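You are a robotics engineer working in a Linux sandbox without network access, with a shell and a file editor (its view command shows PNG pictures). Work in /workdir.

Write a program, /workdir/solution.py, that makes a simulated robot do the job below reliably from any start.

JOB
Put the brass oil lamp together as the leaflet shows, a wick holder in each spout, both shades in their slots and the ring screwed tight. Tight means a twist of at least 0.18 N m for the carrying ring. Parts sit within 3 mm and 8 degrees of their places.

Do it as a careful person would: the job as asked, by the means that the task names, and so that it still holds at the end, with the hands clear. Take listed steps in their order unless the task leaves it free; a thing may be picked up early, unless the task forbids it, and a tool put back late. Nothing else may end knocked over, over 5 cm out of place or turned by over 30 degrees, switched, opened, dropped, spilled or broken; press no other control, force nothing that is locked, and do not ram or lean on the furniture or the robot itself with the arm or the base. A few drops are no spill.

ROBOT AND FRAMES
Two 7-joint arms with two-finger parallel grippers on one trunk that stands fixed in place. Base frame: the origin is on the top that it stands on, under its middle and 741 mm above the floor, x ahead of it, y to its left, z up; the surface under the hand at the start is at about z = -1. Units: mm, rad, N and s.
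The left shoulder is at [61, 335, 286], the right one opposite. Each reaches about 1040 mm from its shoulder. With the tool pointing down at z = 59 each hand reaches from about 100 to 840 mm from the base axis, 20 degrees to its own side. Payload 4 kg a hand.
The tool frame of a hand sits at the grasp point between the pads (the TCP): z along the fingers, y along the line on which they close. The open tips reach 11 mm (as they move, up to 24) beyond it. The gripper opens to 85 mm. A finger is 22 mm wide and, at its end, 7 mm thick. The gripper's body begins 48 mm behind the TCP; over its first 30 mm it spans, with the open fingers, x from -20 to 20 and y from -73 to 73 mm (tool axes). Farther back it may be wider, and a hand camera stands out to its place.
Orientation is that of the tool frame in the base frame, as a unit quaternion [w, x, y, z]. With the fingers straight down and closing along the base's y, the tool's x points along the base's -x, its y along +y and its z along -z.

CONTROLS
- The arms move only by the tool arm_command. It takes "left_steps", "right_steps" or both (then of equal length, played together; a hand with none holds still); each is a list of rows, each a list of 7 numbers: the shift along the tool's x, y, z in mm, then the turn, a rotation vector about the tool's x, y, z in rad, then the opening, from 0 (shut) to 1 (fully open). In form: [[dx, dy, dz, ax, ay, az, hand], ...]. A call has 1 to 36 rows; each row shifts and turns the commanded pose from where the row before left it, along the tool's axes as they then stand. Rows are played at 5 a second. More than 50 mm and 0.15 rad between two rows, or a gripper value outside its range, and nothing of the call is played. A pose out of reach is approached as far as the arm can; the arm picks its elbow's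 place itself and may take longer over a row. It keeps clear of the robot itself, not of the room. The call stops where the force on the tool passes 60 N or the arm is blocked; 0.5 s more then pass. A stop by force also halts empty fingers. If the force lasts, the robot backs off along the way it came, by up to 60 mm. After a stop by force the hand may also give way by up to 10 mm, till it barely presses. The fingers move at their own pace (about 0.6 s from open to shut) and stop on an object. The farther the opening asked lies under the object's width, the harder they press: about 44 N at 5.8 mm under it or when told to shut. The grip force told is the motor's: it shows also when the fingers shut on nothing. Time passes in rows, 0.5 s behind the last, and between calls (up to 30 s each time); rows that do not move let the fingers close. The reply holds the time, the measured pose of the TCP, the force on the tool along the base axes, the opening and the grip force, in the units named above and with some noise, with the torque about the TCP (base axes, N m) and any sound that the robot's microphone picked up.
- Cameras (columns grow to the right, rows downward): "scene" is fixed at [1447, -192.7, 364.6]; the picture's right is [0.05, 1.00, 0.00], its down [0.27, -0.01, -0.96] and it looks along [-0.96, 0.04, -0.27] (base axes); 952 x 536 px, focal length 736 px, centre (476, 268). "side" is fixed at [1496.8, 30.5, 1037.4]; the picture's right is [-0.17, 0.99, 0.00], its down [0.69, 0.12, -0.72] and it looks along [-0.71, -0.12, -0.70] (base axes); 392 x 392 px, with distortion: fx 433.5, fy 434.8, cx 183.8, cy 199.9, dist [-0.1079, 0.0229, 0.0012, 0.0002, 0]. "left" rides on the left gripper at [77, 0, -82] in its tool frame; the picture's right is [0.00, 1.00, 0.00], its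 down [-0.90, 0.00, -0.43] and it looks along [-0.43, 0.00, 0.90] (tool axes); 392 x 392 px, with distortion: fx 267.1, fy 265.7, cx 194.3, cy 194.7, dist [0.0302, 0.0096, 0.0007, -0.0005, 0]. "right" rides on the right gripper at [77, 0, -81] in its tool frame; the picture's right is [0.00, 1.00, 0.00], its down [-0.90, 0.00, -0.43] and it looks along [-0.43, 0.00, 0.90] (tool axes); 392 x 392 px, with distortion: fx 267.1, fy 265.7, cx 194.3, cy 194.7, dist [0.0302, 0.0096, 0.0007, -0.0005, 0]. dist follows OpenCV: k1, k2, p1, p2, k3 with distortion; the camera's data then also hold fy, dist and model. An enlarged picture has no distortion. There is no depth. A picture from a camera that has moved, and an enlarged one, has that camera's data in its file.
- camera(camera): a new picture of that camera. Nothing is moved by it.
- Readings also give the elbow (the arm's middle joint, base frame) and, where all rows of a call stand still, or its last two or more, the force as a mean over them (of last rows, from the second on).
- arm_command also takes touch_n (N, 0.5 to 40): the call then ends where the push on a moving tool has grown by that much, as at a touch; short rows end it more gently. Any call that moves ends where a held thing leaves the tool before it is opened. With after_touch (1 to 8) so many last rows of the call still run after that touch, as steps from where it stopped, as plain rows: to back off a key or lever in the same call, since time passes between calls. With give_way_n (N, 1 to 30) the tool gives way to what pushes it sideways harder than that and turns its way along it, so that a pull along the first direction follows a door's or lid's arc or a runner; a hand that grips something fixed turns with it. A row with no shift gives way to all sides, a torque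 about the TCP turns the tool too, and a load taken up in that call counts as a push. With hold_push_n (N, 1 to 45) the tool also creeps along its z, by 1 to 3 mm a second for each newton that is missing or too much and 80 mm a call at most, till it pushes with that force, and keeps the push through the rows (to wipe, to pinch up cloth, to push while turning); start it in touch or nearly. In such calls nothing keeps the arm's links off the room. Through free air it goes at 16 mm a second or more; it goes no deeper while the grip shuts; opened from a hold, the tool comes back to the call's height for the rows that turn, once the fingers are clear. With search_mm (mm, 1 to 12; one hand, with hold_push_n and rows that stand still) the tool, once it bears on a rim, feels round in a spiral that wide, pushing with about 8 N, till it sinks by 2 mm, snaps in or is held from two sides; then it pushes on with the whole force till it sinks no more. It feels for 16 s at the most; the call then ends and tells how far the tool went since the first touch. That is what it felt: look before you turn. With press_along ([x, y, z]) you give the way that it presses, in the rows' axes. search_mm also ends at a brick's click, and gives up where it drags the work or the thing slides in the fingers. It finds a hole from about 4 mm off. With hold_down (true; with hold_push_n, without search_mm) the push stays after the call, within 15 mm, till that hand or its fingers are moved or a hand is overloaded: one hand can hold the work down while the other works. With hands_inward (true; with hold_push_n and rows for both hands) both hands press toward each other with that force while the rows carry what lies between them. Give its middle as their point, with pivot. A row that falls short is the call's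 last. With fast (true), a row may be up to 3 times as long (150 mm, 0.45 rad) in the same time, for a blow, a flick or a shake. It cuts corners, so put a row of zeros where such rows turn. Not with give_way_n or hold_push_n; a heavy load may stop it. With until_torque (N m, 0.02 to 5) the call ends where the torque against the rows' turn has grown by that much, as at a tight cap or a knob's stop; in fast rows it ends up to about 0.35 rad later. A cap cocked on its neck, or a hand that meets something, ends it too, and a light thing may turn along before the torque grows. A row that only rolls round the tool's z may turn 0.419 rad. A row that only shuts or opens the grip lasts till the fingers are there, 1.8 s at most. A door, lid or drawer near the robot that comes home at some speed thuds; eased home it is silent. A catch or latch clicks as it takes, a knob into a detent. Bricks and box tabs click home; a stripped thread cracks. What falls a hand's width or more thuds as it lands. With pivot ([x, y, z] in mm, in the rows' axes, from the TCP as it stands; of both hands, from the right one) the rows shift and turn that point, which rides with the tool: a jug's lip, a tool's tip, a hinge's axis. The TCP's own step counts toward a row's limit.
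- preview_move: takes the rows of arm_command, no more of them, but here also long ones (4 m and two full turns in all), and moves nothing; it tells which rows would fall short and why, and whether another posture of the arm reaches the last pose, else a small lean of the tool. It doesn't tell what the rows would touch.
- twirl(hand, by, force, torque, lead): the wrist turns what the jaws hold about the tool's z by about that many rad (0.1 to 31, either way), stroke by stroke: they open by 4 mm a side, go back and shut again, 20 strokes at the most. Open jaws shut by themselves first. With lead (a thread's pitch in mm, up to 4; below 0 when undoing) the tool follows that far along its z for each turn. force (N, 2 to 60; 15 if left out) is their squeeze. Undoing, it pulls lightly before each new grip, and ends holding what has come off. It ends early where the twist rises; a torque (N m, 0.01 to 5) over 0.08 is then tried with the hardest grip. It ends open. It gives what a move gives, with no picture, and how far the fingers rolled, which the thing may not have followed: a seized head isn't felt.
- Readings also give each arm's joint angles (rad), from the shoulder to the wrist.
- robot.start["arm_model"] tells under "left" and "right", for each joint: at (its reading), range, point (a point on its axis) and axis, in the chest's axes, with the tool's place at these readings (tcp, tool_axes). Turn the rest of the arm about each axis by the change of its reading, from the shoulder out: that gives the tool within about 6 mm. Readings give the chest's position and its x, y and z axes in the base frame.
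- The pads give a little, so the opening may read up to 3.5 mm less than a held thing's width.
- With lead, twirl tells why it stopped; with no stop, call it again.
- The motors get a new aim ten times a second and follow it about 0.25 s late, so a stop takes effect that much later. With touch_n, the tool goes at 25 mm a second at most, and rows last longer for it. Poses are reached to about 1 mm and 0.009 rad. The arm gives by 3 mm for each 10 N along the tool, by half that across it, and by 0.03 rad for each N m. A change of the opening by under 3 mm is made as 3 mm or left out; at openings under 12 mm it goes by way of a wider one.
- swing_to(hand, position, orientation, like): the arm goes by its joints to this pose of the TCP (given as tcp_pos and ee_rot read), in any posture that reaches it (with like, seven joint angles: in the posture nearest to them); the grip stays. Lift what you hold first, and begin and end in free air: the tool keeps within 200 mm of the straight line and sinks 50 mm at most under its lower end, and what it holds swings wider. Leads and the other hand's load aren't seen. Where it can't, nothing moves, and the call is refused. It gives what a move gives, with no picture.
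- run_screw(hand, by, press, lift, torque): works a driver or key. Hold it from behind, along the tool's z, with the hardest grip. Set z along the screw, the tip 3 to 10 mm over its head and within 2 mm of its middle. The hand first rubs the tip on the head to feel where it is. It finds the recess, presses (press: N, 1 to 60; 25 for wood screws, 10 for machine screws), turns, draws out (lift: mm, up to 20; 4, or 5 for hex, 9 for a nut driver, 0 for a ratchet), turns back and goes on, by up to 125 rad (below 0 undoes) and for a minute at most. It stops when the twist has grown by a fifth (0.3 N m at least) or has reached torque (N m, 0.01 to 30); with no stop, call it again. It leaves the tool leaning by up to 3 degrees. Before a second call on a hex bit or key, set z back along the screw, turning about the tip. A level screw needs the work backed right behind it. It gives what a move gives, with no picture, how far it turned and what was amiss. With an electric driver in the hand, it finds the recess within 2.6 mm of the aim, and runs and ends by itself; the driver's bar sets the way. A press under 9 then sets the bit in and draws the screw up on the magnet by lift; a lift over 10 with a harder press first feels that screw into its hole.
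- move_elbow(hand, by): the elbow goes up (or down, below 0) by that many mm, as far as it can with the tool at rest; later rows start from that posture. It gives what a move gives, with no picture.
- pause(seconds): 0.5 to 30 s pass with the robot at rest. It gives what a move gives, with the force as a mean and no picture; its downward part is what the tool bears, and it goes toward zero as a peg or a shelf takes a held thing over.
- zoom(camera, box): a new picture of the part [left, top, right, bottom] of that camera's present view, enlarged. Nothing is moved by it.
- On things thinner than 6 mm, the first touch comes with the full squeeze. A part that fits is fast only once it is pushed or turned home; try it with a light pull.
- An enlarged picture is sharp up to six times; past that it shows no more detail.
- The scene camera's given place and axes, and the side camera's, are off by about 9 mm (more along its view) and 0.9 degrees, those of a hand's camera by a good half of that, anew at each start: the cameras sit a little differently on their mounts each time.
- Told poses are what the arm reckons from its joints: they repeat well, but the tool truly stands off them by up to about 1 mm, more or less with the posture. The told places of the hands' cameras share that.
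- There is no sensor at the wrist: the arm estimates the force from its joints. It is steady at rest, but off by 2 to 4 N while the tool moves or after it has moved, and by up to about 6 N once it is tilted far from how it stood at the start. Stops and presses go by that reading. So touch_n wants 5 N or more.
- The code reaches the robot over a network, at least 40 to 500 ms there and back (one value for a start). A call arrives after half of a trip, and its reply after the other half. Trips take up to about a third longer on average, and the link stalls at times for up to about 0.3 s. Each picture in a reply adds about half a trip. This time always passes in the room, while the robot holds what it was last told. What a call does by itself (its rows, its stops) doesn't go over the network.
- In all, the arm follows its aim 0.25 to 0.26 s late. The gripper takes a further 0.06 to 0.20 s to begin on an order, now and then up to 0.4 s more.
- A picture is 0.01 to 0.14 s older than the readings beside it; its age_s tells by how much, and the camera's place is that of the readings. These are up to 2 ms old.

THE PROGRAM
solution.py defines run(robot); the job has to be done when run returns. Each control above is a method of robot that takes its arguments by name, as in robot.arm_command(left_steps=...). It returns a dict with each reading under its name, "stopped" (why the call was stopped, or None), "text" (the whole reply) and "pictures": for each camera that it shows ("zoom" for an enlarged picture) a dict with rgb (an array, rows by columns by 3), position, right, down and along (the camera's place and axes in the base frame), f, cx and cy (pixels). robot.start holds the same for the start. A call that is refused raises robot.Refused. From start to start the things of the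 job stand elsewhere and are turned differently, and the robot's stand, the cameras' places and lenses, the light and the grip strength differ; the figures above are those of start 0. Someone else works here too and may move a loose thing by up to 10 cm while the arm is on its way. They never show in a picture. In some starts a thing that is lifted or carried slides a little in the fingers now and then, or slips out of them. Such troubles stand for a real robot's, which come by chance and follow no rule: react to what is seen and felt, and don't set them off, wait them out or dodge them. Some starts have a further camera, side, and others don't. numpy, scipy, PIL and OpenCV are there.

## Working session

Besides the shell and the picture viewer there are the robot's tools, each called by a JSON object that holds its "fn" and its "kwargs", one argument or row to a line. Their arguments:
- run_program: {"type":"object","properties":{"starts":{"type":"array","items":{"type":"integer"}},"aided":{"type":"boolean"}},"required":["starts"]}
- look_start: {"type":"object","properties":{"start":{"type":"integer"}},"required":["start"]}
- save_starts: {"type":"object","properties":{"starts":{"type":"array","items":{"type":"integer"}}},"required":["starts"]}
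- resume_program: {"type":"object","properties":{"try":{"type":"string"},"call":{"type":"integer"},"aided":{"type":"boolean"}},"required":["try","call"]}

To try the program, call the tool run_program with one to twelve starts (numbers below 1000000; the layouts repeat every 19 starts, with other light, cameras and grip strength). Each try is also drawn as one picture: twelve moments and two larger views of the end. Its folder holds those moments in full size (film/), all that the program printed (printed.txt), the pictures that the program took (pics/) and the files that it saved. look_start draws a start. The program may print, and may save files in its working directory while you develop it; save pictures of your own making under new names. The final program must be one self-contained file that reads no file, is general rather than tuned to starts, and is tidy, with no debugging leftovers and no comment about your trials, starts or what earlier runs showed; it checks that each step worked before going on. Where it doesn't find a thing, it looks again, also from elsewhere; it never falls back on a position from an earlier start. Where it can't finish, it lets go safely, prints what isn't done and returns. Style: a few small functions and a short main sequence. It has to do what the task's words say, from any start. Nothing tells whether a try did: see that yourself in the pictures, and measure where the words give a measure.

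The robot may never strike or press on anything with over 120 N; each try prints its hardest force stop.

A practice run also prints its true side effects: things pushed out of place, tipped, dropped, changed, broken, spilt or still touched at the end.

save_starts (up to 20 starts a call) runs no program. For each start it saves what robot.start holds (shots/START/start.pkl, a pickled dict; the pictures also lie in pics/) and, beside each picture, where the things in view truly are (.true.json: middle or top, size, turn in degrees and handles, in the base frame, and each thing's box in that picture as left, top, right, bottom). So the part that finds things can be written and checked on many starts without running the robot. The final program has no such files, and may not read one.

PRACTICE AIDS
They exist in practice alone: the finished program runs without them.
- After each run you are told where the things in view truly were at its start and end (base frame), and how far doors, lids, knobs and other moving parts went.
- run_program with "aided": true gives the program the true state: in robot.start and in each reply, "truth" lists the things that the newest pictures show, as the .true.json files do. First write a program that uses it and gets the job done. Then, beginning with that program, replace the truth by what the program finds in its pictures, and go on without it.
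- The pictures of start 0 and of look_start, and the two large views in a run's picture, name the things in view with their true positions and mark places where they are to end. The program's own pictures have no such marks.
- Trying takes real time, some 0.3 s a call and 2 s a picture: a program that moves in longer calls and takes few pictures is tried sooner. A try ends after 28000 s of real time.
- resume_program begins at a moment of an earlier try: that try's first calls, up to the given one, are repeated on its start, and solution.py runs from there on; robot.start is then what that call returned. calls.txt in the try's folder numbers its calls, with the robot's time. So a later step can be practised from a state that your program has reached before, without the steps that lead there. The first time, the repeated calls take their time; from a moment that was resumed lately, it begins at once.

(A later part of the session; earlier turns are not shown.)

{"fn": "run_program", "kwargs": {
  "starts": [4,11],
  "aided": true
}}

```text
start 4: the program ran to its end; ended at 760 s after 466 calls; force stops 0; side effects: none; picture: runs/009_start4/film.png
truly, at the start (base frame, mm): lamp foot middle [557.0, -281.0, 101.0], turned -157.0 degrees; vase turning middle [699.0, -213.0, 17.0], turned -97.0 degrees; ball turning middle [502.0, 5.0, 6.0], turned -21.0 degrees; oil font middle [716.0, -464.0, 14.0], turned -3.0 degrees; wick holder middle [301.0, 122.0, 14.0], turned -168.0 degrees; wick holder middle [364.0, 100.0, 14.0], turned 22.0 degrees; wick holder middle [290.0, -168.0, 14.0], turned -8.0 degrees; wick holder middle [378.0, 154.0, 14.0], turned -70.0 degrees; font cover middle [365.0, -243.0, 3.0], turned -177.0 degrees; shade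 arm middle [848.0, -279.0, 2.0], turned 154.0 degrees; lamp shade middle [258.0, 21.0, 35.0], turned 130.0 degrees; lamp shade middle [211.0, 76.0, 35.0], turned 130.0 degrees; spool turning middle [449.0, -69.0, 16.0], turned -60.0 degrees; wooden collar middle [257.0, 196.0, 2.0], turned -56.0 degrees; carrying ring middle [390.0, -135.0, 4.0], turned -76.0 degrees; oil lamp leaflet middle [358.0, -496.0, 128.0], turned 145.0 degrees
truly, at the end (base frame, mm): lamp foot middle [558.0, -280.0, 101.0], turned -157.0 degrees; vase turning middle [558.0, -280.0, 38.0], turned -100.0 degrees; ball turning middle [559.0, -280.0, 69.0], turned 0.0 degrees; oil font middle [558.0, -280.0, 97.0], turned 24.0 degrees; wick holder middle [581.0, -222.0, 116.0], turned -160.0 degrees; wick holder middle [616.0, -302.0, 116.0], turned 13.0 degrees; wick holder middle [537.0, -338.0, 116.0], turned -16.0 degrees; wick holder middle [501.0, -258.0, 116.0], turned -57.0 degrees; font cover middle [558.0, -280.0, 122.0], turned 177.0 degrees; shade arm middle [558.0, -280.0, 135.0], turned -163.0 degrees; lamp shade middle [258.0, 21.0, 35.0], turned 130.0 degrees; lamp shade middle [490.0, -302.0, 165.0], turned -162.0 degrees; spool turning middle [558.0, -281.0, 161.0], turned -58.0 degrees; wooden collar middle [559.0, -281.0, 187.0], turned -64.0 degrees; carrying ring middle [558.0, -280.0, 221.0], turned -54.0 degrees; oil lamp leaflet middle [358.0, -496.0, 128.0], turned 145.0 degrees
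Traceback (most recent call last):
  File "solution.py", line 1308, in run
    try: _run(Spy(robot))
         ~~~~^^^^^^^^^^^^
  File "solution.py", line 1270, in run
    fit_part(bench, hands, seat, bench.spare(seat.kind)[0])
                                 ~~~~~~~~~~~~~~~~~~~~~~^^^
IndexError: list index out of range

start 11: the program ran to its end; ended at 250 s after 125 calls; force stops 0; side effects: lamp knop is still touched; picture: runs/009_start11/film.png
truly, at the start (base frame, mm): lamp foot middle [360.0, -185.0, 103.0], turned -44.0 degrees; vase turning middle [521.0, -54.0, 19.0], turned -6.0 degrees; ball turning middle [307.0, 127.0, 8.0], turned -48.0 degrees; oil font middle [568.0, -262.0, 16.0], turned 118.0 degrees; wick holder middle [152.0, 226.0, 17.0], turned 129.0 degrees; wick holder middle [409.0, -41.0, 17.0], turned 172.0 degrees; wick holder middle [232.0, 194.0, 17.0], turned 138.0 degrees; wick holder middle [365.0, 164.0, 17.0], turned 34.0 degrees; font cover middle [622.0, -156.0, 5.0], turned -131.0 degrees; shade arm middle [745.0, -184.0, 4.0], turned 139.0 degrees; lamp shade middle [229.0, 90.0, 38.0], turned 151.0 degrees; lamp shade middle [166.0, 125.0, 38.0], turned 151.0 degrees; spool turning middle [301.0, -39.0, 18.0], turned -33.0 degrees; wooden collar middle [172.0, -174.0, 4.0], turned 138.0 degrees; carrying ring middle [388.0, 97.0, 6.0], turned 2.0 degrees; oil lamp leaflet middle [523.0, -511.0, 131.0], turned 140.0 degrees
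truly, at the end (base frame, mm): lamp foot middle [360.0, -185.0, 103.0], turned -44.0 degrees; vase turning middle [359.0, -185.0, 41.0], turned -21.0 degrees; ball turning middle [361.0, -185.0, 224.0], turned -19.0 degrees; oil font middle [568.0, -262.0, 16.0], turned 118.0 degrees; wick holder middle [152.0, 226.0, 17.0], turned 129.0 degrees; wick holder middle [409.0, -41.0, 17.0], turned 172.0 degrees; wick holder middle [232.0, 194.0, 17.0], turned 138.0 degrees; wick holder middle [365.0, 164.0, 17.0], turned 34.0 degrees; font cover middle [622.0, -156.0, 5.0], turned -131.0 degrees; shade arm middle [745.0, -184.0, 4.0], turned 139.0 degrees; lamp shade middle [229.0, 90.0, 38.0], turned 151.0 degrees; lamp shade middle [166.0, 125.0, 38.0], turned 151.0 degrees; spool turning middle [301.0, -39.0, 18.0], turned -33.0 degrees; wooden collar middle [172.0, -174.0, 4.0], turned 138.0 degrees; carrying ring middle [388.0, 97.0, 6.0], turned 2.0 degrees; oil lamp leaflet middle [523.0, -511.0, 131.0], turned 140.0 degrees
^^^^
  File "solution.py", line 1270, in run
    fit_part(bench, hands, seat, bench.spare(seat.kind)[0])
    ~~~~~~~~^^^^^^^^^^^^^^^^^^^^^^^^^^^^^^^^^^^^^^^^^^^^^^^
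  File "solution.py", line 1322, in g
    try: r = f(*a, **k)
             ~^^^^^^^^^
  File "solution.py", line 1259, in fit_part
    raise Setback(f"the {seat.kind.name} did not go home")
<run_path>.Setback: the ball did not go home
```

```bash
cd /workdir; tail -n +12 runs/009_start4/out.txt | cut -c1-330 | head -90
```

```text
   table -3.6 foot [ 559.02 -279.24   -3.56] [72.34 -0.    0.  ] missing [] [('carry', 397, -135, 100), ('spool', 451, -71, 0), ('shade', 213, 74, 1), ('wick ', 303, 121, 0), ('ball', 505, 4, 0), ('colla', 258, 193, 0), ('wick ', 366, 99, 0), ('font', 716, -463, 0), ('shade', 849, -280, 0), ('font ', 368, -241, 0), ('vase', 701,
== vase [ 700.91 -212.49   -3.57] [-0. -0.  0.] cpu 19
   plans 70
#55 t69.3 swing r [ 379.9 -560.6  379.4] [ -30.13   -0.11 -179.97] w 85.1 F [-0.5, 0.7, 1.2] Mz 0.05 q [-0.6  0.2  0.   1.4 -0.   1.5  0.1]
#59 t76.2 set_out l [ 649.6 -197.3   73.2] [-14.74 -55.15 179.92] w 52.5 F [-1.0, 1.8, 0.9] Mz -0.03 q [ 0.9  1.1 -0.   1.3  1.8  0.6 -2.2]
   plan left take [-15.  55.] leave [-17.66  55.  ] w 39.4 [-17.2  -0.   19.8]
#62 t78.9 take l [ 668.8 -207.5   54.2] [-15.24 -55.05 179.91] w 52.5 F [-0.3, 1.8, -0.3] Mz -0.08 q [ 0.9  1.1 -0.   1.3  1.8  0.5 -2.2]
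#64 t81.8 take l [ 693.9 -212.9   21.4] [ -14.83  -55.14 -179.91] w 52.5 F [-1.4, 2.8, 1.1] Mz -0.12 q [ 0.9  1.2 -0.   1.1  1.7  0.5 -2.1]
#65 t83.1 stay l [ 693.8 -212.8   21.4] [ -14.83  -55.14 -179.91] w 39.2 F [-1.9, 3.2, 1.3] Mz -0.12 q [ 0.9  1.2 -0.   1.1  1.7  0.5 -2.1]
#66 t85.4 take l [ 647.3 -199.7   71.6] [-14.99 -54.63 179.98] w 39.2 F [-2.8, 1.7, -3.5] Mz -0.12 q [ 0.9  1.1 -0.   1.3  1.8  0.6 -2.2]
   took [ 700.21 -214.33   -3.41] [-15.  -0.  -0.] err [ 1.21 -1.33  0.59] true yaw -97.0 tilt 0 pic 35 q [0.89]
#68 t89.9 travel l [ 490.7 -273.5  246. ] [ -17.58  -55.19 -179.9 ] w 39.2 F [-1.6, 2.3, -2.7] Mz -0.17 q [ 1.1  0.8 -0.2  1.4  1.4  0.9 -1.8]
   in hand moved [-0.09  0.12 -0.96] [0.01 0.46 0.02] err [ 0.18 -1.2   1.67] true yaw -100.0 tilt 0 pic 36 q [0.95 0.94 0.95 0.96 0.95 0.95 0.94]
   seat [ 557.9  -281.57   18.44] [20.91  0.    0.  ] moved [-1.12 -2.33] 51.4 err [ 0.9  -0.57  0.44] true yaw -157.0 tilt 0 pic 37 q [0.87 0.87 0.86 0.9  0.9  0.4  0.77 0.72 0.73 0.75 0.93 0.94 0.85 0.58]
#72 t93.7 settle l [ 552.4 -279.5  236.4] [ -17.73  -54.66 -179.77] w 39.2 F [-1.9, 2.6, -2.5] Mz -0.2 q [ 1.   0.9 -0.2  1.2  1.3  0.8 -1.7]
#73 t97.2 lower l [ 552.5 -279.8  210. ] [ -17.73  -54.66 -179.77] w 39.2 F [-2.0, 1.9, -2.0] Mz 0.08 q [ 1.   0.9 -0.2  1.2  1.4  0.8 -1.8]
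#74 t104.5 lower l [ 552.  -279.7   48.4] [ -17.77  -54.82 -179.73] w 39.2 F [-1.1, 1.5, -1.7] Mz -0.01 q [ 1.1  1.1 -0.1  1.3  1.7  0.7 -2.2]
#75 t107.0 lower l [ 552.3 -279.8   43.5] [ -17.52  -54.94 -179.97] w 39.2 F [-1.0, 2.6, 0.6] Mz -0.18 q [ 1.1  1.1 -0.1  1.3  1.7  0.7 -2.2] stopped in row 7 (left hand): the force on the tool changed by as much as was asked; the commanded pose now lies on the row's line, as far along as the tool got
   home True [-0.04  0.03  0.7 ]
#76 t108.1 stay l [ 551.3 -279.2   43.6] [ -17.52  -54.94 -179.97] w 52.5 F [-1.2, 2.3, 0.0] Mz -0.08 q [ 1.1  1.1 -0.1  1.3  1.7  0.7 -2.2]
#78 t110.2 let_go l [ 505.1 -264.9   93.3] [-17.6  -54.95 179.95] w 52.5 F [-1.4, 3.0, 0.0] Mz -0.08 q [ 1.1  1.  -0.1  1.4  1.7  0.7 -2.2]
== ball [504.59   4.34  -4.01] [ 0. -0.  0.] cpu 22
   plans 131
#83 t116.1 set_out l [503.3  65.3  70.8] [-89.94 -54.8  179.88] w 45.1 F [0.3, -0.1, -0.7] Mz 0.26 q [-0.6  1.2 -1.   1.8  3.  -0.4 -1.4]
   plan left take [-90.  55.] leave [-69.09  55.  ] w 32 [-13.19  -0.    23.34]
#86 t118.0 take l [503.3  41.5  52.3] [-89.81 -54.62 179.81] w 45.1 F [-0.8, 0.8, 0.8] Mz 0.29 q [-0.5  1.3 -0.9  1.8  2.9 -0.3 -1.3]
#88 t120.7 take l [504.   17.   20.5] [ -90.13  -55.45 -179.75] w 45.1 F [-0.8, 1.1, -0.2] Mz 0.28 q [-0.4  1.3 -0.9  1.8  2.6 -0.3 -1. ]
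#89 t122.5 stay l [503.9  17.6  20.4] [ -90.13  -55.45 -179.75] w 32.0 F [-0.9, 0.9, -0.1] Mz 0.24 q [-0.4  1.3 -0.9  1.8  2.6 -0.3 -1. ]
#90 t124.8 take l [502.7  67.5  70.1] [-89.37 -55.09 179.49] w 32.0 F [-0.8, 1.3, -1.0] Mz 0.27 q [-0.5  1.2 -0.9  1.8  2.6 -0.4 -1.1]
   took [503.24   5.97  -3.65] [-90.   0.   0.] err [1.24 0.97 0.35] true yaw -21.0 tilt 0 pic 39 q [0.84]
#92 t129.5 travel l [ 535.9 -226.7  245.3] [ -69.99  -55.49 -179.2 ] w 32.0 F [-0.7, 1.2, 0.2] Mz 0.18 q [ 0.4  0.7 -0.5  1.6  1.8 -0.2 -1.3]
   in hand moved [ 0.34 -0.8   0.17] [-0.04  0.12 -0.06] err [0.31 0.17 3.44] true yaw 0.0 tilt 0 pic 40 q [0.89 0.89 0.9  0.9  0.88 0.9  0.9 ]
   seat [ 558.42 -281.17   60.44] [23.22  0.    0.  ] moved [0.52 0.4 ] 2.3 err [ 1.42 -0.17  0.44] true yaw -157.0 tilt 0 pic 41 q [0.89 0.88 0.89 0.9  0.57 0.76 0.75 0.74 0.63 0.77 0.78 0.78 0.56 0.86]
#96 t133.0 settle l [ 553.8 -270.4  235.8] [ -69.37  -55.36 -179.5 ] w 32.0 F [0.2, 0.9, -0.4] Mz 0.07 q [ 0.6  0.8 -0.3  1.4  1.9 -0.2 -1.5]
#97 t136.5 lower l [ 553.8 -270.3  208.5] [ -69.51  -55.33 -179.42] w 32.0 F [-1.2, 1.3, -0.6] Mz 0.32 q [ 0.5  0.8 -0.4  1.5  1.8 -0.1 -1.3]
#98 t142.0 lower l [ 554.  -269.    89.6] [ -69.27  -55.31 -179.55] w 32.0 F [-0.4, 1.1, -0.2] Mz 0.26 q [ 0.2  1.3 -1.1  1.5  2.3  0.3 -1.2]
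#99 t144.1 lower l [ 553.8 -269.3   84.9] [ -69.35  -55.5  -179.54] w 32.0 F [-1.9, 3.3, 5.7] Mz 0.23 q [ 0.2  1.3 -1.1  1.5  2.3  0.3 -1.2]
   home True [-0.16  0.72  0.6 ]
#100 t145.8 stay l [ 553.7 -269.2   84.7] [ -69.35  -55.5  -179.54] w 44.8 F [-0.6, 1.5, 0.6] Mz 0.24 q [ 0.2  1.3 -1.1  1.5  2.3  0.3 -1.2]
#102 t148.1 let_go l [ 536.2 -223.2  129.5] [ -69.44  -55.39 -179.57] w 44.8 F [-0.6, 0.8, 0.5] Mz 0.21 q [ 0.1  1.2 -1.1  1.7  2.3  0.4 -1.2]
#104 t151.2 raise_elbow l [ 536.2 -223.8  129.8] [ -69.59  -55.51 -179.41] w 44.8 F [-0.9, 1.3, 0.6] Mz 0.19 q [ 0.2  1.  -0.8  1.7  2.9  0.2 -2.1] left hand out of reach, approached as far as the arm can: row 1
== font [ 715.55 -463.03   -3.55] [176.25  -0.    -0.  ] cpu 24
   plans 18
#106 t154.6 travel l [ 537.2 -224.5  359.8] [ -69.37  -55.6  -179.63] w 44.8 F [-0.2, 0.6, 0.0] Mz 0.09 q [ 0.4  0.6 -0.4  1.4  2.6 -0.4 -2.2]
#107 t163.7 swing l [379.7 559.9 380.2] [ 30.02  -0.22 179.94] w 44.8 F [0.7, 1.1, 0.0] Mz -0.04 q [-0.6  0.2 -0.   1.4  0.   1.5  0.1]
#111 t168.7 set_out r [ 717.1 -427.9   88.5] [-93.78 -30.36 179.68] w 69.1 F [0.3, -0.4, 1.5] Mz -0.01 q [ 0.2  1.1  0.5  0.8  0.1  1.3 -1.7]
   plan right take [-93.75  30.  ] leave [-66.78  30.  ] w 55.5 [-9.   -0.   24.56]
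#114 t170.7 take r [ 717.5 -444.4   63.7] [-93.35 -29.76 179.97] w 69.1 F [-0.7, 0.1, 1.1] Mz 0.05 q [ 0.2  1.2  0.5  0.9  0.1  1.2 -1.7]
#116 t173.8 take r [ 715.5 -458.8   21.4] [ -93.15  -29.83 -179.5 ] w 69.1 F [-0.4, 0.3, 1.9] Mz 0.13 q [ 0.2  1.2  0.5  0.9  0.1  1.1 -1.7]
#117 t175.4 stay r [ 715.7 -458.8   21.5] [ -93.18  -29.75 -179.41] w 55.7 F [-0.3, 0.5, 1.9] Mz 0.14 q [ 0.2  1.2  0.5  0.9  0.1  1.1 -1.7]
#118 t177.7 take r [ 718.3 -428.4   88.9] [-93.16 -30.26 179.6 ] w 55.7 F [-2.5, -1.7, -4.9] Mz 0.04 q [ 0.2  1.1  0.5  0.8  0.1  1.3 -1.7]
   took [ 715.78 -463.66   -3.76] [176.67  -0.    -0.  ] err [-0.22  0.34  0.24] true yaw -3.0 tilt 0 pic 43 q [0.89 0.93 0.1 ]
#120 t182.0 travel r [ 537.2 -233.1  246.1] [ -66.96  -29.73 -179.36] w 55.7 F [-0.8, -0.3, -3.0] Mz 0.16 q [ 0.8  0.5  0.5  1.6  0.3  1.1 -1.7]
   in hand moved [-0.4   0.27  0.98] [ 0.02 -0.13  0.06] err [ 0.24  0.35 -0.22] true yaw 23.0 tilt 0 pic 44 q [0.92 0.92 0.92 0.92 0.92 0.92 0.91]
   seat [ 557.36 -280.35   80.44] [22.77  0.    0.  ] moved [-1.06  0.82] 0.5 err [0.36 0.65 0.44] true yaw -157.0 tilt 0 pic 45 q [0.81 0.81 0.84 0.79 0.58 0.61 0.57 0.58 0.52 0.64 0.66 0.64 0.76 0.72]
#124 t185.6 settle r [ 554.6 -276.   238.5] [ -66.96  -29.73 -179.36] w 55.7 F [-1.3, -0.2, -3.8] Mz 0.14 q [ 0.7  0.5  0.5  1.6  0.3  1.1 -1.6]
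#125 t186.5 settle r [ 556.3 -275.5  238.5] [ -66.96  -29.73 -179.36] w 55.7 F [-1.4, -0.6, -3.2] Mz 0.17 q [ 0.7  0.5  0.5  1.6  0.3  1.1 -1.6]
#126 t187.4 settle r [ 555.2 -275.4  239.6] [ -66.99  -29.67 -179.25] w 55.7 F [-1.0, -0.5, -3.2] Mz 0.1 q [ 0.7  0.5  0.5  1.6  0.3  1.1 -1.6]
#127 t191.1 lower r [ 555.6 -276.   209.4] [ -66.99  -29.67 -179.25] w 55.7 F [0.3, 0.7, -2.8] Mz 0.04 q [ 0.7  0.5  0.5  1.6  0.3  1.  -1.7]
#128 t195.8 lower r [ 555.  -276.1  113.1] [ -66.96  -29.73 -179.36] w 55.7 F [0.4, 1.2, -1.5] Mz 0.09 q [ 0.7  0.7  0.5  1.7  0.3  0.7 -1.8]
#129 t198.3 lower r [ 554.9 -275.9  105.6] [ -66.93  -29.79 -179.46] w 55.7 F [0.6, 0.6, -0.2] Mz 0.1 q [ 0.7  0.7  0.5  1.7  0.3  0.7 -1.8] stopped in row 7 (right hand): the force on the tool changed by as much as was asked; the commanded pose now lies on the row's line, as far along as the tool got
   home True [-0.44 -0.09 -1.16]
#130 t199.4 stay r [ 554.9 -275.9  105.7] [ -66.93  -29.79 -179.46] w 68.8 F [-0.1, 0.1, 2.2] Mz 0.08 q [ 0.7  0.7  0.5  1.7  0.3  0.7 -1.8]
#132 t201.5 let_go r [ 541.8 -249.3  172.4] [ -66.93  -29.79 -179.46] w 68.8 F [-0.2, -1.2, 0.0] Mz -0.04 q [ 0.8  0.6  0.5  1.7  0.3  0.9 -1.8]
== wick holder [303.12 120.82  -4.  ] [0. 0. 0.] cpu 26
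   plans 400
#137 t209.2 set_out r [292.1 114.7 108.1] [ 30.3  -10.16 179.75] w 28.0 F [-1.4, 0.5, 1.6] Mz -0.04 q [ 1.   0.6 -0.2  1.8  0.4  0.7 -0.9]
   plan right take [30. 10.] leave [37.77 10.  ] w 14.8 [-5.14 -0.   38.3 ]
#140 t211.0 take r [295.6 118.7  79.2] [  29.88   -9.88 -179.9 ] w 28.0 F [-0.5, 1.2, 0.8] Mz -0.08 q [ 1.   0.7 -0.2  1.8  0.4  0.6 -0.9]
#142 t213.9 take r [300.8 121.8  35.3] [  29.88   -9.88 -179.9 ] w 28.0 F [-0.5, 0.0, 1.6] Mz 0.02 q [ 1.   0.8 -0.2  1.8  0.4  0.5 -1. ]
#143 t215.0 stay r [300.6 121.8  35.3] [  29.91  -10.   -179.94] w 14.7 F [-0.4, 0.1, 1.8] Mz 0.02 q [ 1.   0.8 -0.2  1.8  0.4  0.5 -1. ]
#144 t217.1 take r [291.7 116.6 110.4] [  29.9   -10.03 -179.83] w 14.7 F [-0.6, 1.0, 0.0] Mz -0.25 q [ 1.   0.6 -0.2  1.8  0.4  0.7 -0.9]
   took [301.81 122.53  -3.56] [30. -0.  0.] err [0.81 0.53 0.94] true yaw -168.0 tilt 0 pic 47 q [0.92]
#146 t222.8 travel r [ 570.8 -230.   164.3] [  37.7   -10.08 -179.93] w 14.7 F [-1.0, 0.1, 1.2] Mz 0.0 q [-0.2  0.6 -0.5  1.6  0.3  0.8  0.3]
   in hand moved [ 0.25 -0.04  0.09] [0.15 0.1  0.03] err [1.1 1.1 0.9] true yaw -161.0 tilt 0 pic 48 q [0.77 0.77 0.77 0.77 0.76 0.78 0.78]
   seat [ 580.61 -222.56   98.44] [-156.67    0.      0.  ] moved [-0.19  0.45] 0.6 err [ 0.74 -0.12  0.44] true yaw 23.0 tilt 0 pic 49 q [0.89 0.89 0.89 0.88 0.88]
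#150 t225.2 settle r [ 579.9 -224.4  155.4] [ 37.72  -9.65 179.86] w 14.7 F [-2.0, 0.3, 0.9] Mz -0.07 q [-0.2  0.6 -0.5  1.6  0.3  0.8  0.2]
#151 t226.1 settle r [ 579.2 -222.9  155.9] [ 37.72  -9.65 179.86] w 14.7 F [-1.5, -0.3, 0.6] Mz -0.1 q [-0.2  0.6 -0.5  1.6  0.3  0.8  0.2]
#152 t227.0 settle r [ 578.8 -224.1  155.6] [ 37.72  -9.65 179.86] w 14.7 F [-1.0, 0.2, 0.7] Mz -0.11 q [-0.2  0.6 -0.5  1.6  0.3  0.8  0.2]
#153 t229.7 lower r [ 579.8 -223.5  137.4] [ 37.72  -9.76 179.82] w 14.7 F [-0.6, 0.4, 2.7] Mz -0.03 q [-0.2  0.7 -0.5  1.6  0.3  0.8  0.2]
#154 t231.0 lower r [ 580.1 -223.6  135.8] [ 37.73  -9.83 179.67] w 14.7 F [-0.3, 0.5, 7.3] Mz -0.03 q [-0.2  0.7 -0.5  1.6  0.3  0.8  0.2]
   home True [ 0.84 -0.18 -1.55]
#155 t232.7 stay r [ 579.9 -223.5  135.8] [ 37.73  -9.83 179.67] w 27.5 F [-0.8, 0.0, 2.4] Mz -0.03 q [-0.2  0.7 -0.5  1.6  0.3  0.8  0.2]
#157 t235.0 let_go r [ 570.9 -230.2  207.9] [ 37.73  -9.83 179.67] w 27.5 F [-0.4, 1.7, -0.6] Mz -0.05 q [-0.2  0.5 -0.5  1.6  0.2  1.   0.3]
== wick holder [365.78  98.54  -4.  ] [ 0.  0. -0.] cpu 28
   plans 257
#162 t240.0 set_out r [352.9  95.4 108.4] [ 15.24 -10.07 179.93] w 27.5 F [-0.2, 1.2, 1.6] Mz -0.05 q [ 0.9  0.6 -0.3  1.7  0.4  0.7 -1.1]
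   plan right take [15. 10.] leave [ 8.33 10.  ] w 14.8 [-5.14 -0.   38.3 ]
#165 t241.8 take r [357.4  98.2  79.7] [  15.35  -10.08 -179.97] w 27.5 F [-0.4, 0.3, 1.7] Mz -0.04 q [ 0.9  0.7 -0.2  1.7  0.4  0.7 -1.1]
#167 t244.9 take r [361.7  99.   34. ] [ 14.77 -10.06 179.97] w 27.5 F [-0.5, 1.6, 1.7] Mz 0.01 q [ 0.9  0.8 -0.2  1.7  0.5  0.6 -1.2]
```

```bash
cd /workdir && ls && wc -l src/*.py && cat src/1_shapes.py
```

```text
col.py
det.py
dev.py
ed.py
geo.py
lib0.py
lv.py
mk.sh
mont.py
off.py
ov1.py
ov2.py
pics
plan.py
refine.py
runs
shots
solution.py
src
start0
t_survey.py
tr.py
  250 src/1_shapes.py
  285 src/2_vision.py
  183 src/3_hand.py
  262 src/4_bench.py
  292 src/5_job.py
 1272 total
"""Assembles the brass oil lamp in the leaflet's order.

Lengths are in mm, angles in degrees, poses are 4 x 4 matrices in the base frame.
"""
import contextlib
import itertools
import operator
from dataclasses import dataclass
from functools import cached_property
from types import SimpleNamespace

import cv2
import numpy as np
from scipy import ndimage
from scipy.spatial import ConvexHull, cKDTree
from scipy.spatial.transform import Rotation

UP = np.array([0.0, 0.0, 1.0])
RANDOM = np.random.default_rng(0)
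inv = np.linalg.inv
norm = np.linalg.norm
first = operator.itemgetter(0)


class Setback(Exception):
    """A step did not work and has to be tried anew."""


# ---------------------------------------------------------------- poses

def pose(place=(0, 0, 0), turn=np.eye(3)):
    """One pose, or a stack of them."""
    place = np.asarray(place, float)
    T = np.zeros(np.broadcast_shapes(place.shape[:-1], turn.shape[:-2]) + (4, 4))
    T[..., :3, :3], T[..., :3, 3], T[..., 3, 3] = turn, place, 1
    return T


def turned(axes, angles):
    return pose(turn=Rotation.from_euler(axes, angles, degrees=True).as_matrix())


def shifted(T, by):
    return pose(by) @ T


def apply(T, points):
    return np.asarray(points, float) @ T[:3, :3].T + T[:3, 3]


def wrapped(angle):
    return (angle + 180) % 360 - 180


def angle_between(A, B):
    return np.degrees(Rotation.from_matrix(A[:3, :3].T @ B[:3, :3]).magnitude())


def lean_of(T):
    return np.degrees(np.arccos(np.clip(T[2, 2], -1, 1)))


# ---------------------------------------------------------------- shapes

def circle(radius, z, corners=40):
    a = np.arange(corners) * 2 * np.pi / corners
    return np.stack([radius * np.cos(a), radius * np.sin(a), np.full(corners, z)], 1)


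def lathe(*profile):
    """Points of a turned piece, from (radius, height) pairs."""
    return np.vstack([circle(radius, z) for radius, z in profile])


def oblong(length, width, z):
    return np.array([[-1, -1, 0], [1, -1, 0], [1, 1, 0], [-1, 1, 0]]) * [length / 2, width / 2, 0] + z * UP


def box(xs, ys, zs):
    return np.array(list(itertools.product(xs, ys, zs)), float)


def plate(thickness, *half_outline):
    return np.vstack([box((-x, x), (-thickness / 2, thickness / 2), [z]) for x, z in half_outline])


def hoop(radius, wire, height, links=18):
    """A ring of round wire in the xz plane, as links whose thinner ends lie inside their neighbours."""
    link = np.vstack([apply(turned("y", 360 * along / links), circle(size * wire, 0, 16) + [radius, 0, 0])
                      for along, size in ((-0.9, 0.5), (-0.5, 1), (0.5, 1), (0.9, 0.5))])
    return [apply(turned("y", 360 * i / links), link) + height * UP for i in range(links)]


class Shape:
    """A solid made of convex pieces; rims are sharp edges, anticlockwise as seen from outside."""

    def __init__(self, pieces, rims=()):
        self.pieces, self.rims = list(pieces), list(rims)
        self.faces = [np.unique(ConvexHull(p).equations.round(6), axis=0) for p in self.pieces]
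        self.corners = np.vstack(self.pieces)
        self.bounds = np.r_[np.c_[self.corners.min(0), self.corners.max(0)].ravel(), 0][None]
        self._skins = {}
        self.middle = self.skin(5)[:, 2].mean() * UP
        self.radius = norm(self.corners - self.middle, axis=1).max()

    def skin(self, spacing):
        """Points spread over the surface."""
        if spacing not in self._skins:
            facets = np.vstack([p[ConvexHull(p).simplices] for p in self.pieces])
            areas = norm(np.cross(facets[:, 1] - facets[:, 0], facets[:, 2] - facets[:, 0]), axis=1)
            facets = np.repeat(facets, np.ceil(3 * areas / spacing ** 2).astype(int), 0)
            points = np.einsum("nk,nkd->nd", RANDOM.dirichlet([1, 1, 1], len(facets)), facets)
            points = np.vstack([self.corners, points])
            self._skins[spacing] = points[np.unique(points // spacing, axis=0, return_index=True)[1]]
        return self._skins[spacing]

    def hides(self, T, points, eye):
        """Which of the points the shape, standing at T, hides from the eye."""
        points, eye = apply(inv(T), points), apply(inv(T), eye)
        rays = (eye - points) / norm(eye - points, axis=1, keepdims=True)
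        hidden = np.zeros(len(points), bool)
        for piece, faces in zip(self.pieces, self.faces):
            centre = piece.mean(0)
            near = norm(np.cross(centre - points, rays), axis=1) < norm(piece - centre, axis=1).max() + 1
            slope = rays[near] @ faces[:, :3].T + 1e-12
            reach = -(points[near] @ faces[:, :3].T + faces[:, 3] + 0.03) / slope
            enter, leave = np.where(slope < 0, reach, 0).max(1), np.where(slope > 0, reach, np.inf).min(1)
            hidden[near] |= leave > enter
        return hidden


# ---------------------------------------------------------------- the lamp

@dataclass(eq=False)
class Grip:
    """A way to hold an upright part: where, how wide, at which tilt best and how deep in the fingers."""
    height: float
    width: float
    tilt: float
    heading: float = 0
    bite: int = 15
    cost: float = 0


@dataclass(eq=False)
class Kind:
    """A sort of part; it may rest at any of its leans, and looks the same again after `period` degrees."""
    name: str
    shape: Shape
    grips: list
    leans: tuple = (0,)
    period: int = 15
    count: int = 1

    def twins(self, T):
        return T @ turned("z", np.arange(0, 360, self.period)[:, None])

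    def resting(self, lean, table):
        """The poses in which the part can rest above the origin at this lean."""
        yaws = np.arange(0, 360 if lean % 180 else self.period, 5 if self.shape.radius > 50 else 15)
        return turned("z", yaws[:, None]) @ Part(self, turned("x", lean)).set_on(table).pose


@dataclass(eq=False)
class Part:
    kind: Kind
    pose: np.ndarray

    @property
    def middle(self):
        return apply(self.pose, self.kind.shape.middle)

    @property
    def solid(self):
        return self.kind.shape, self.pose

    def set_on(self, table):
        """The part at the height at which it rests; an upright shade stands in its rack."""
        ground = table + SHADE_RACK_FLOOR * (self.kind is SHADE and lean_of(self.pose) < 20)
        return Part(self.kind, shifted(self.pose, (ground - apply(self.pose, self.kind.shape.corners)[:, 2].min()) * UP))


@dataclass(eq=False)
class Seat:
    """Where a part belongs on the part that carries it, and how far it slides down to get there."""
    kind: Kind
    carrier: Kind
    place: np.ndarray
    depth: float


ROD_TOP, ROD_SHOULDER, BORE, SPOUT_TOP, SHADE_RACK_FLOOR = 210, 192, 6.05, 30, 5
SPOUTS = box((-43.8, 43.8), (-43.8, 43.8), [0])
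SLOTS = box((-72, 72), [0], [0])

PIN = lathe((3, ROD_SHOULDER), (3, 208.2), (2, ROD_TOP))
BAR_TOP = oblong(9.6, 5.6, ROD_SHOULDER)
BAR_SIDES = [np.array([b, a, a - 50 * UP, b - 50 * UP]) for a, b in zip(BAR_TOP, np.roll(BAR_TOP, -1, 0))]
ROD_END = Shape([np.vstack(BAR_SIDES), PIN], BAR_SIDES + [circle(2, ROD_TOP)])
FOOT = Kind("foot", Shape(
    [lathe((66.5, 0), (66.5, 4), (55, 9), (40, 15), (22, 20), (20, 22)), np.vstack([BAR_TOP, oblong(9.6, 5.6, 22)]), PIN],
    [circle(20, 22)]), [], period=180)
VASE = Kind("vase", Shape(
    [lathe((17, 0), (17, 4), (12, 8)), lathe((10.5, 35), (14, 39), (14, 42)),
     lathe((12, 8), (15.5, 11), (18.3, 15), (19.7, 19), (19.7, 23), (18.2, 27), (15, 31), (10.5, 36))],
    [circle(14, 42), circle(BORE, 42), circle(17, 0)[::-1], circle(BORE, 0)[::-1]]),
    [Grip(21, 39.4, 57)], (0, 82, 180))
BALL = Kind("ball", Shape(
    [lathe((10.7, 0), (14.1, 3), (15.6, 6.5), (16, 10), (15.6, 13.5), (14.1, 17), (10.7, 20))],
    [circle(BORE, 20)]), [Grip(10, 32, 55)])
FONT = Kind("font", Shape(
    [lathe((18, 0), (26, 7), (27.8, 14), (27.8, 21), (27, 28), (24, 36))]
    + [lathe((4, 4), (9.4, 11), (9.4, SPOUT_TOP)) + spout for spout in SPOUTS]
    + [apply(turned("yz", [96, a]), lathe((5, 24), (5, 56))) + 15.5 * UP for a in range(45, 360, 90)],
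    [circle(24, 36), oblong(10.6, 6.6, 36)] + [circle(r, SPOUT_TOP) + spout for spout in SPOUTS for r in (6.4, 9.4)]),
    [Grip(18, 55.5, 35, heading, 11) for heading in (0, 90)], period=180)
FONT_HOLE = Shape([box((-5.3, 5.3), (-3.3, 3.3), (35.98, 36))])
WICK = Kind("wick holder", Shape(
    [lathe((2.6, 0), (3.8, 2), (3.8, 12)), lathe((7.3, 12), (7.3, 23), (5, 26)), lathe((3.1, 26), (3.1, 34), (2, 37))],
    [circle(5, 26)]), [Grip(20, 14.8, 10, bite=6)], (0, 90), count=4)
COVER = Kind("font cover", Shape(
    [lathe((24.4, 0), (24.4, 8), (18.8, 11.5), (11, 14))],
    [circle(BORE, 14), circle(24.4, 8)]), [Grip(7, 48.8, 25)])
BEAM = Kind("shade arm", Shape(
    [box((-90, 90), (-8, 8), (0, 12))],
    [oblong(180, 16, 12), oblong(10.6, 6.6, 12)] + [oblong(15.5, 4.3, 12) + slot for slot in SLOTS]),
    [Grip(15, 16, 25)], period=180)
SPOOL = Kind("spool", Shape(
    [lathe((14, 0), (13.5, 4), (9, 7)), lathe((9, 7), (10, 20), (9, 33)), lathe((9, 33), (13.5, 36), (14, 40))],
    [circle(14, 40), circle(BORE, 40), circle(14, 0)[::-1], circle(BORE, 0)[::-1]]), [Grip(38, 28, 20)], (0, 90))
COLLAR = Kind("collar", Shape(
    [lathe((13.7, 0), (15.7, 2), (15.7, 10), (13.7, 12))],
    [circle(BORE, 12)]), [Grip(9, 31.5, 15)])
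RING = Kind("carrying ring", Shape(
    [lathe((10.8, 0), (10.8, 12.8), (7, 17.5))] + hoop(16.1, 3.3, 33.3),
    [circle(10.8, 0)[::-1]]), [Grip(49, 6.6, 0, bite=20), Grip(33, 39, -45, 90, cost=5)], (0, 101), period=180)
SHADE = Kind("shade", Shape(
    [plate(3, (7, 0), (7, 11)), plate(3, (11.7, 11), (20.6, 25), (22.7, 50.5), (14, 62.5), (0, 68.5))]),
    [Grip(50, 3, 0, bite=18), Grip(48, 45.5, 55, 90, cost=5)], (0, 90), period=180, count=2)


def on_rod(kind, height):
    return Seat(kind, FOOT, height * UP, ROD_TOP - height)


KINDS = [VASE, BALL, FONT, WICK, COVER, BEAM, SPOOL, COLLAR, RING, SHADE]
STEPS = [on_rod(VASE, 22), on_rod(BALL, 64), on_rod(FONT, 84),
         *[Seat(WICK, FONT, spout + 18 * UP, 12) for spout in SPOUTS],
         on_rod(COVER, 120), on_rod(BEAM, 134), on_rod(SPOOL, 146), on_rod(COLLAR, 186), on_rod(RING, 198),
         *[Seat(SHADE, BEAM, slot + UP, 11) for slot in SLOTS]]
```

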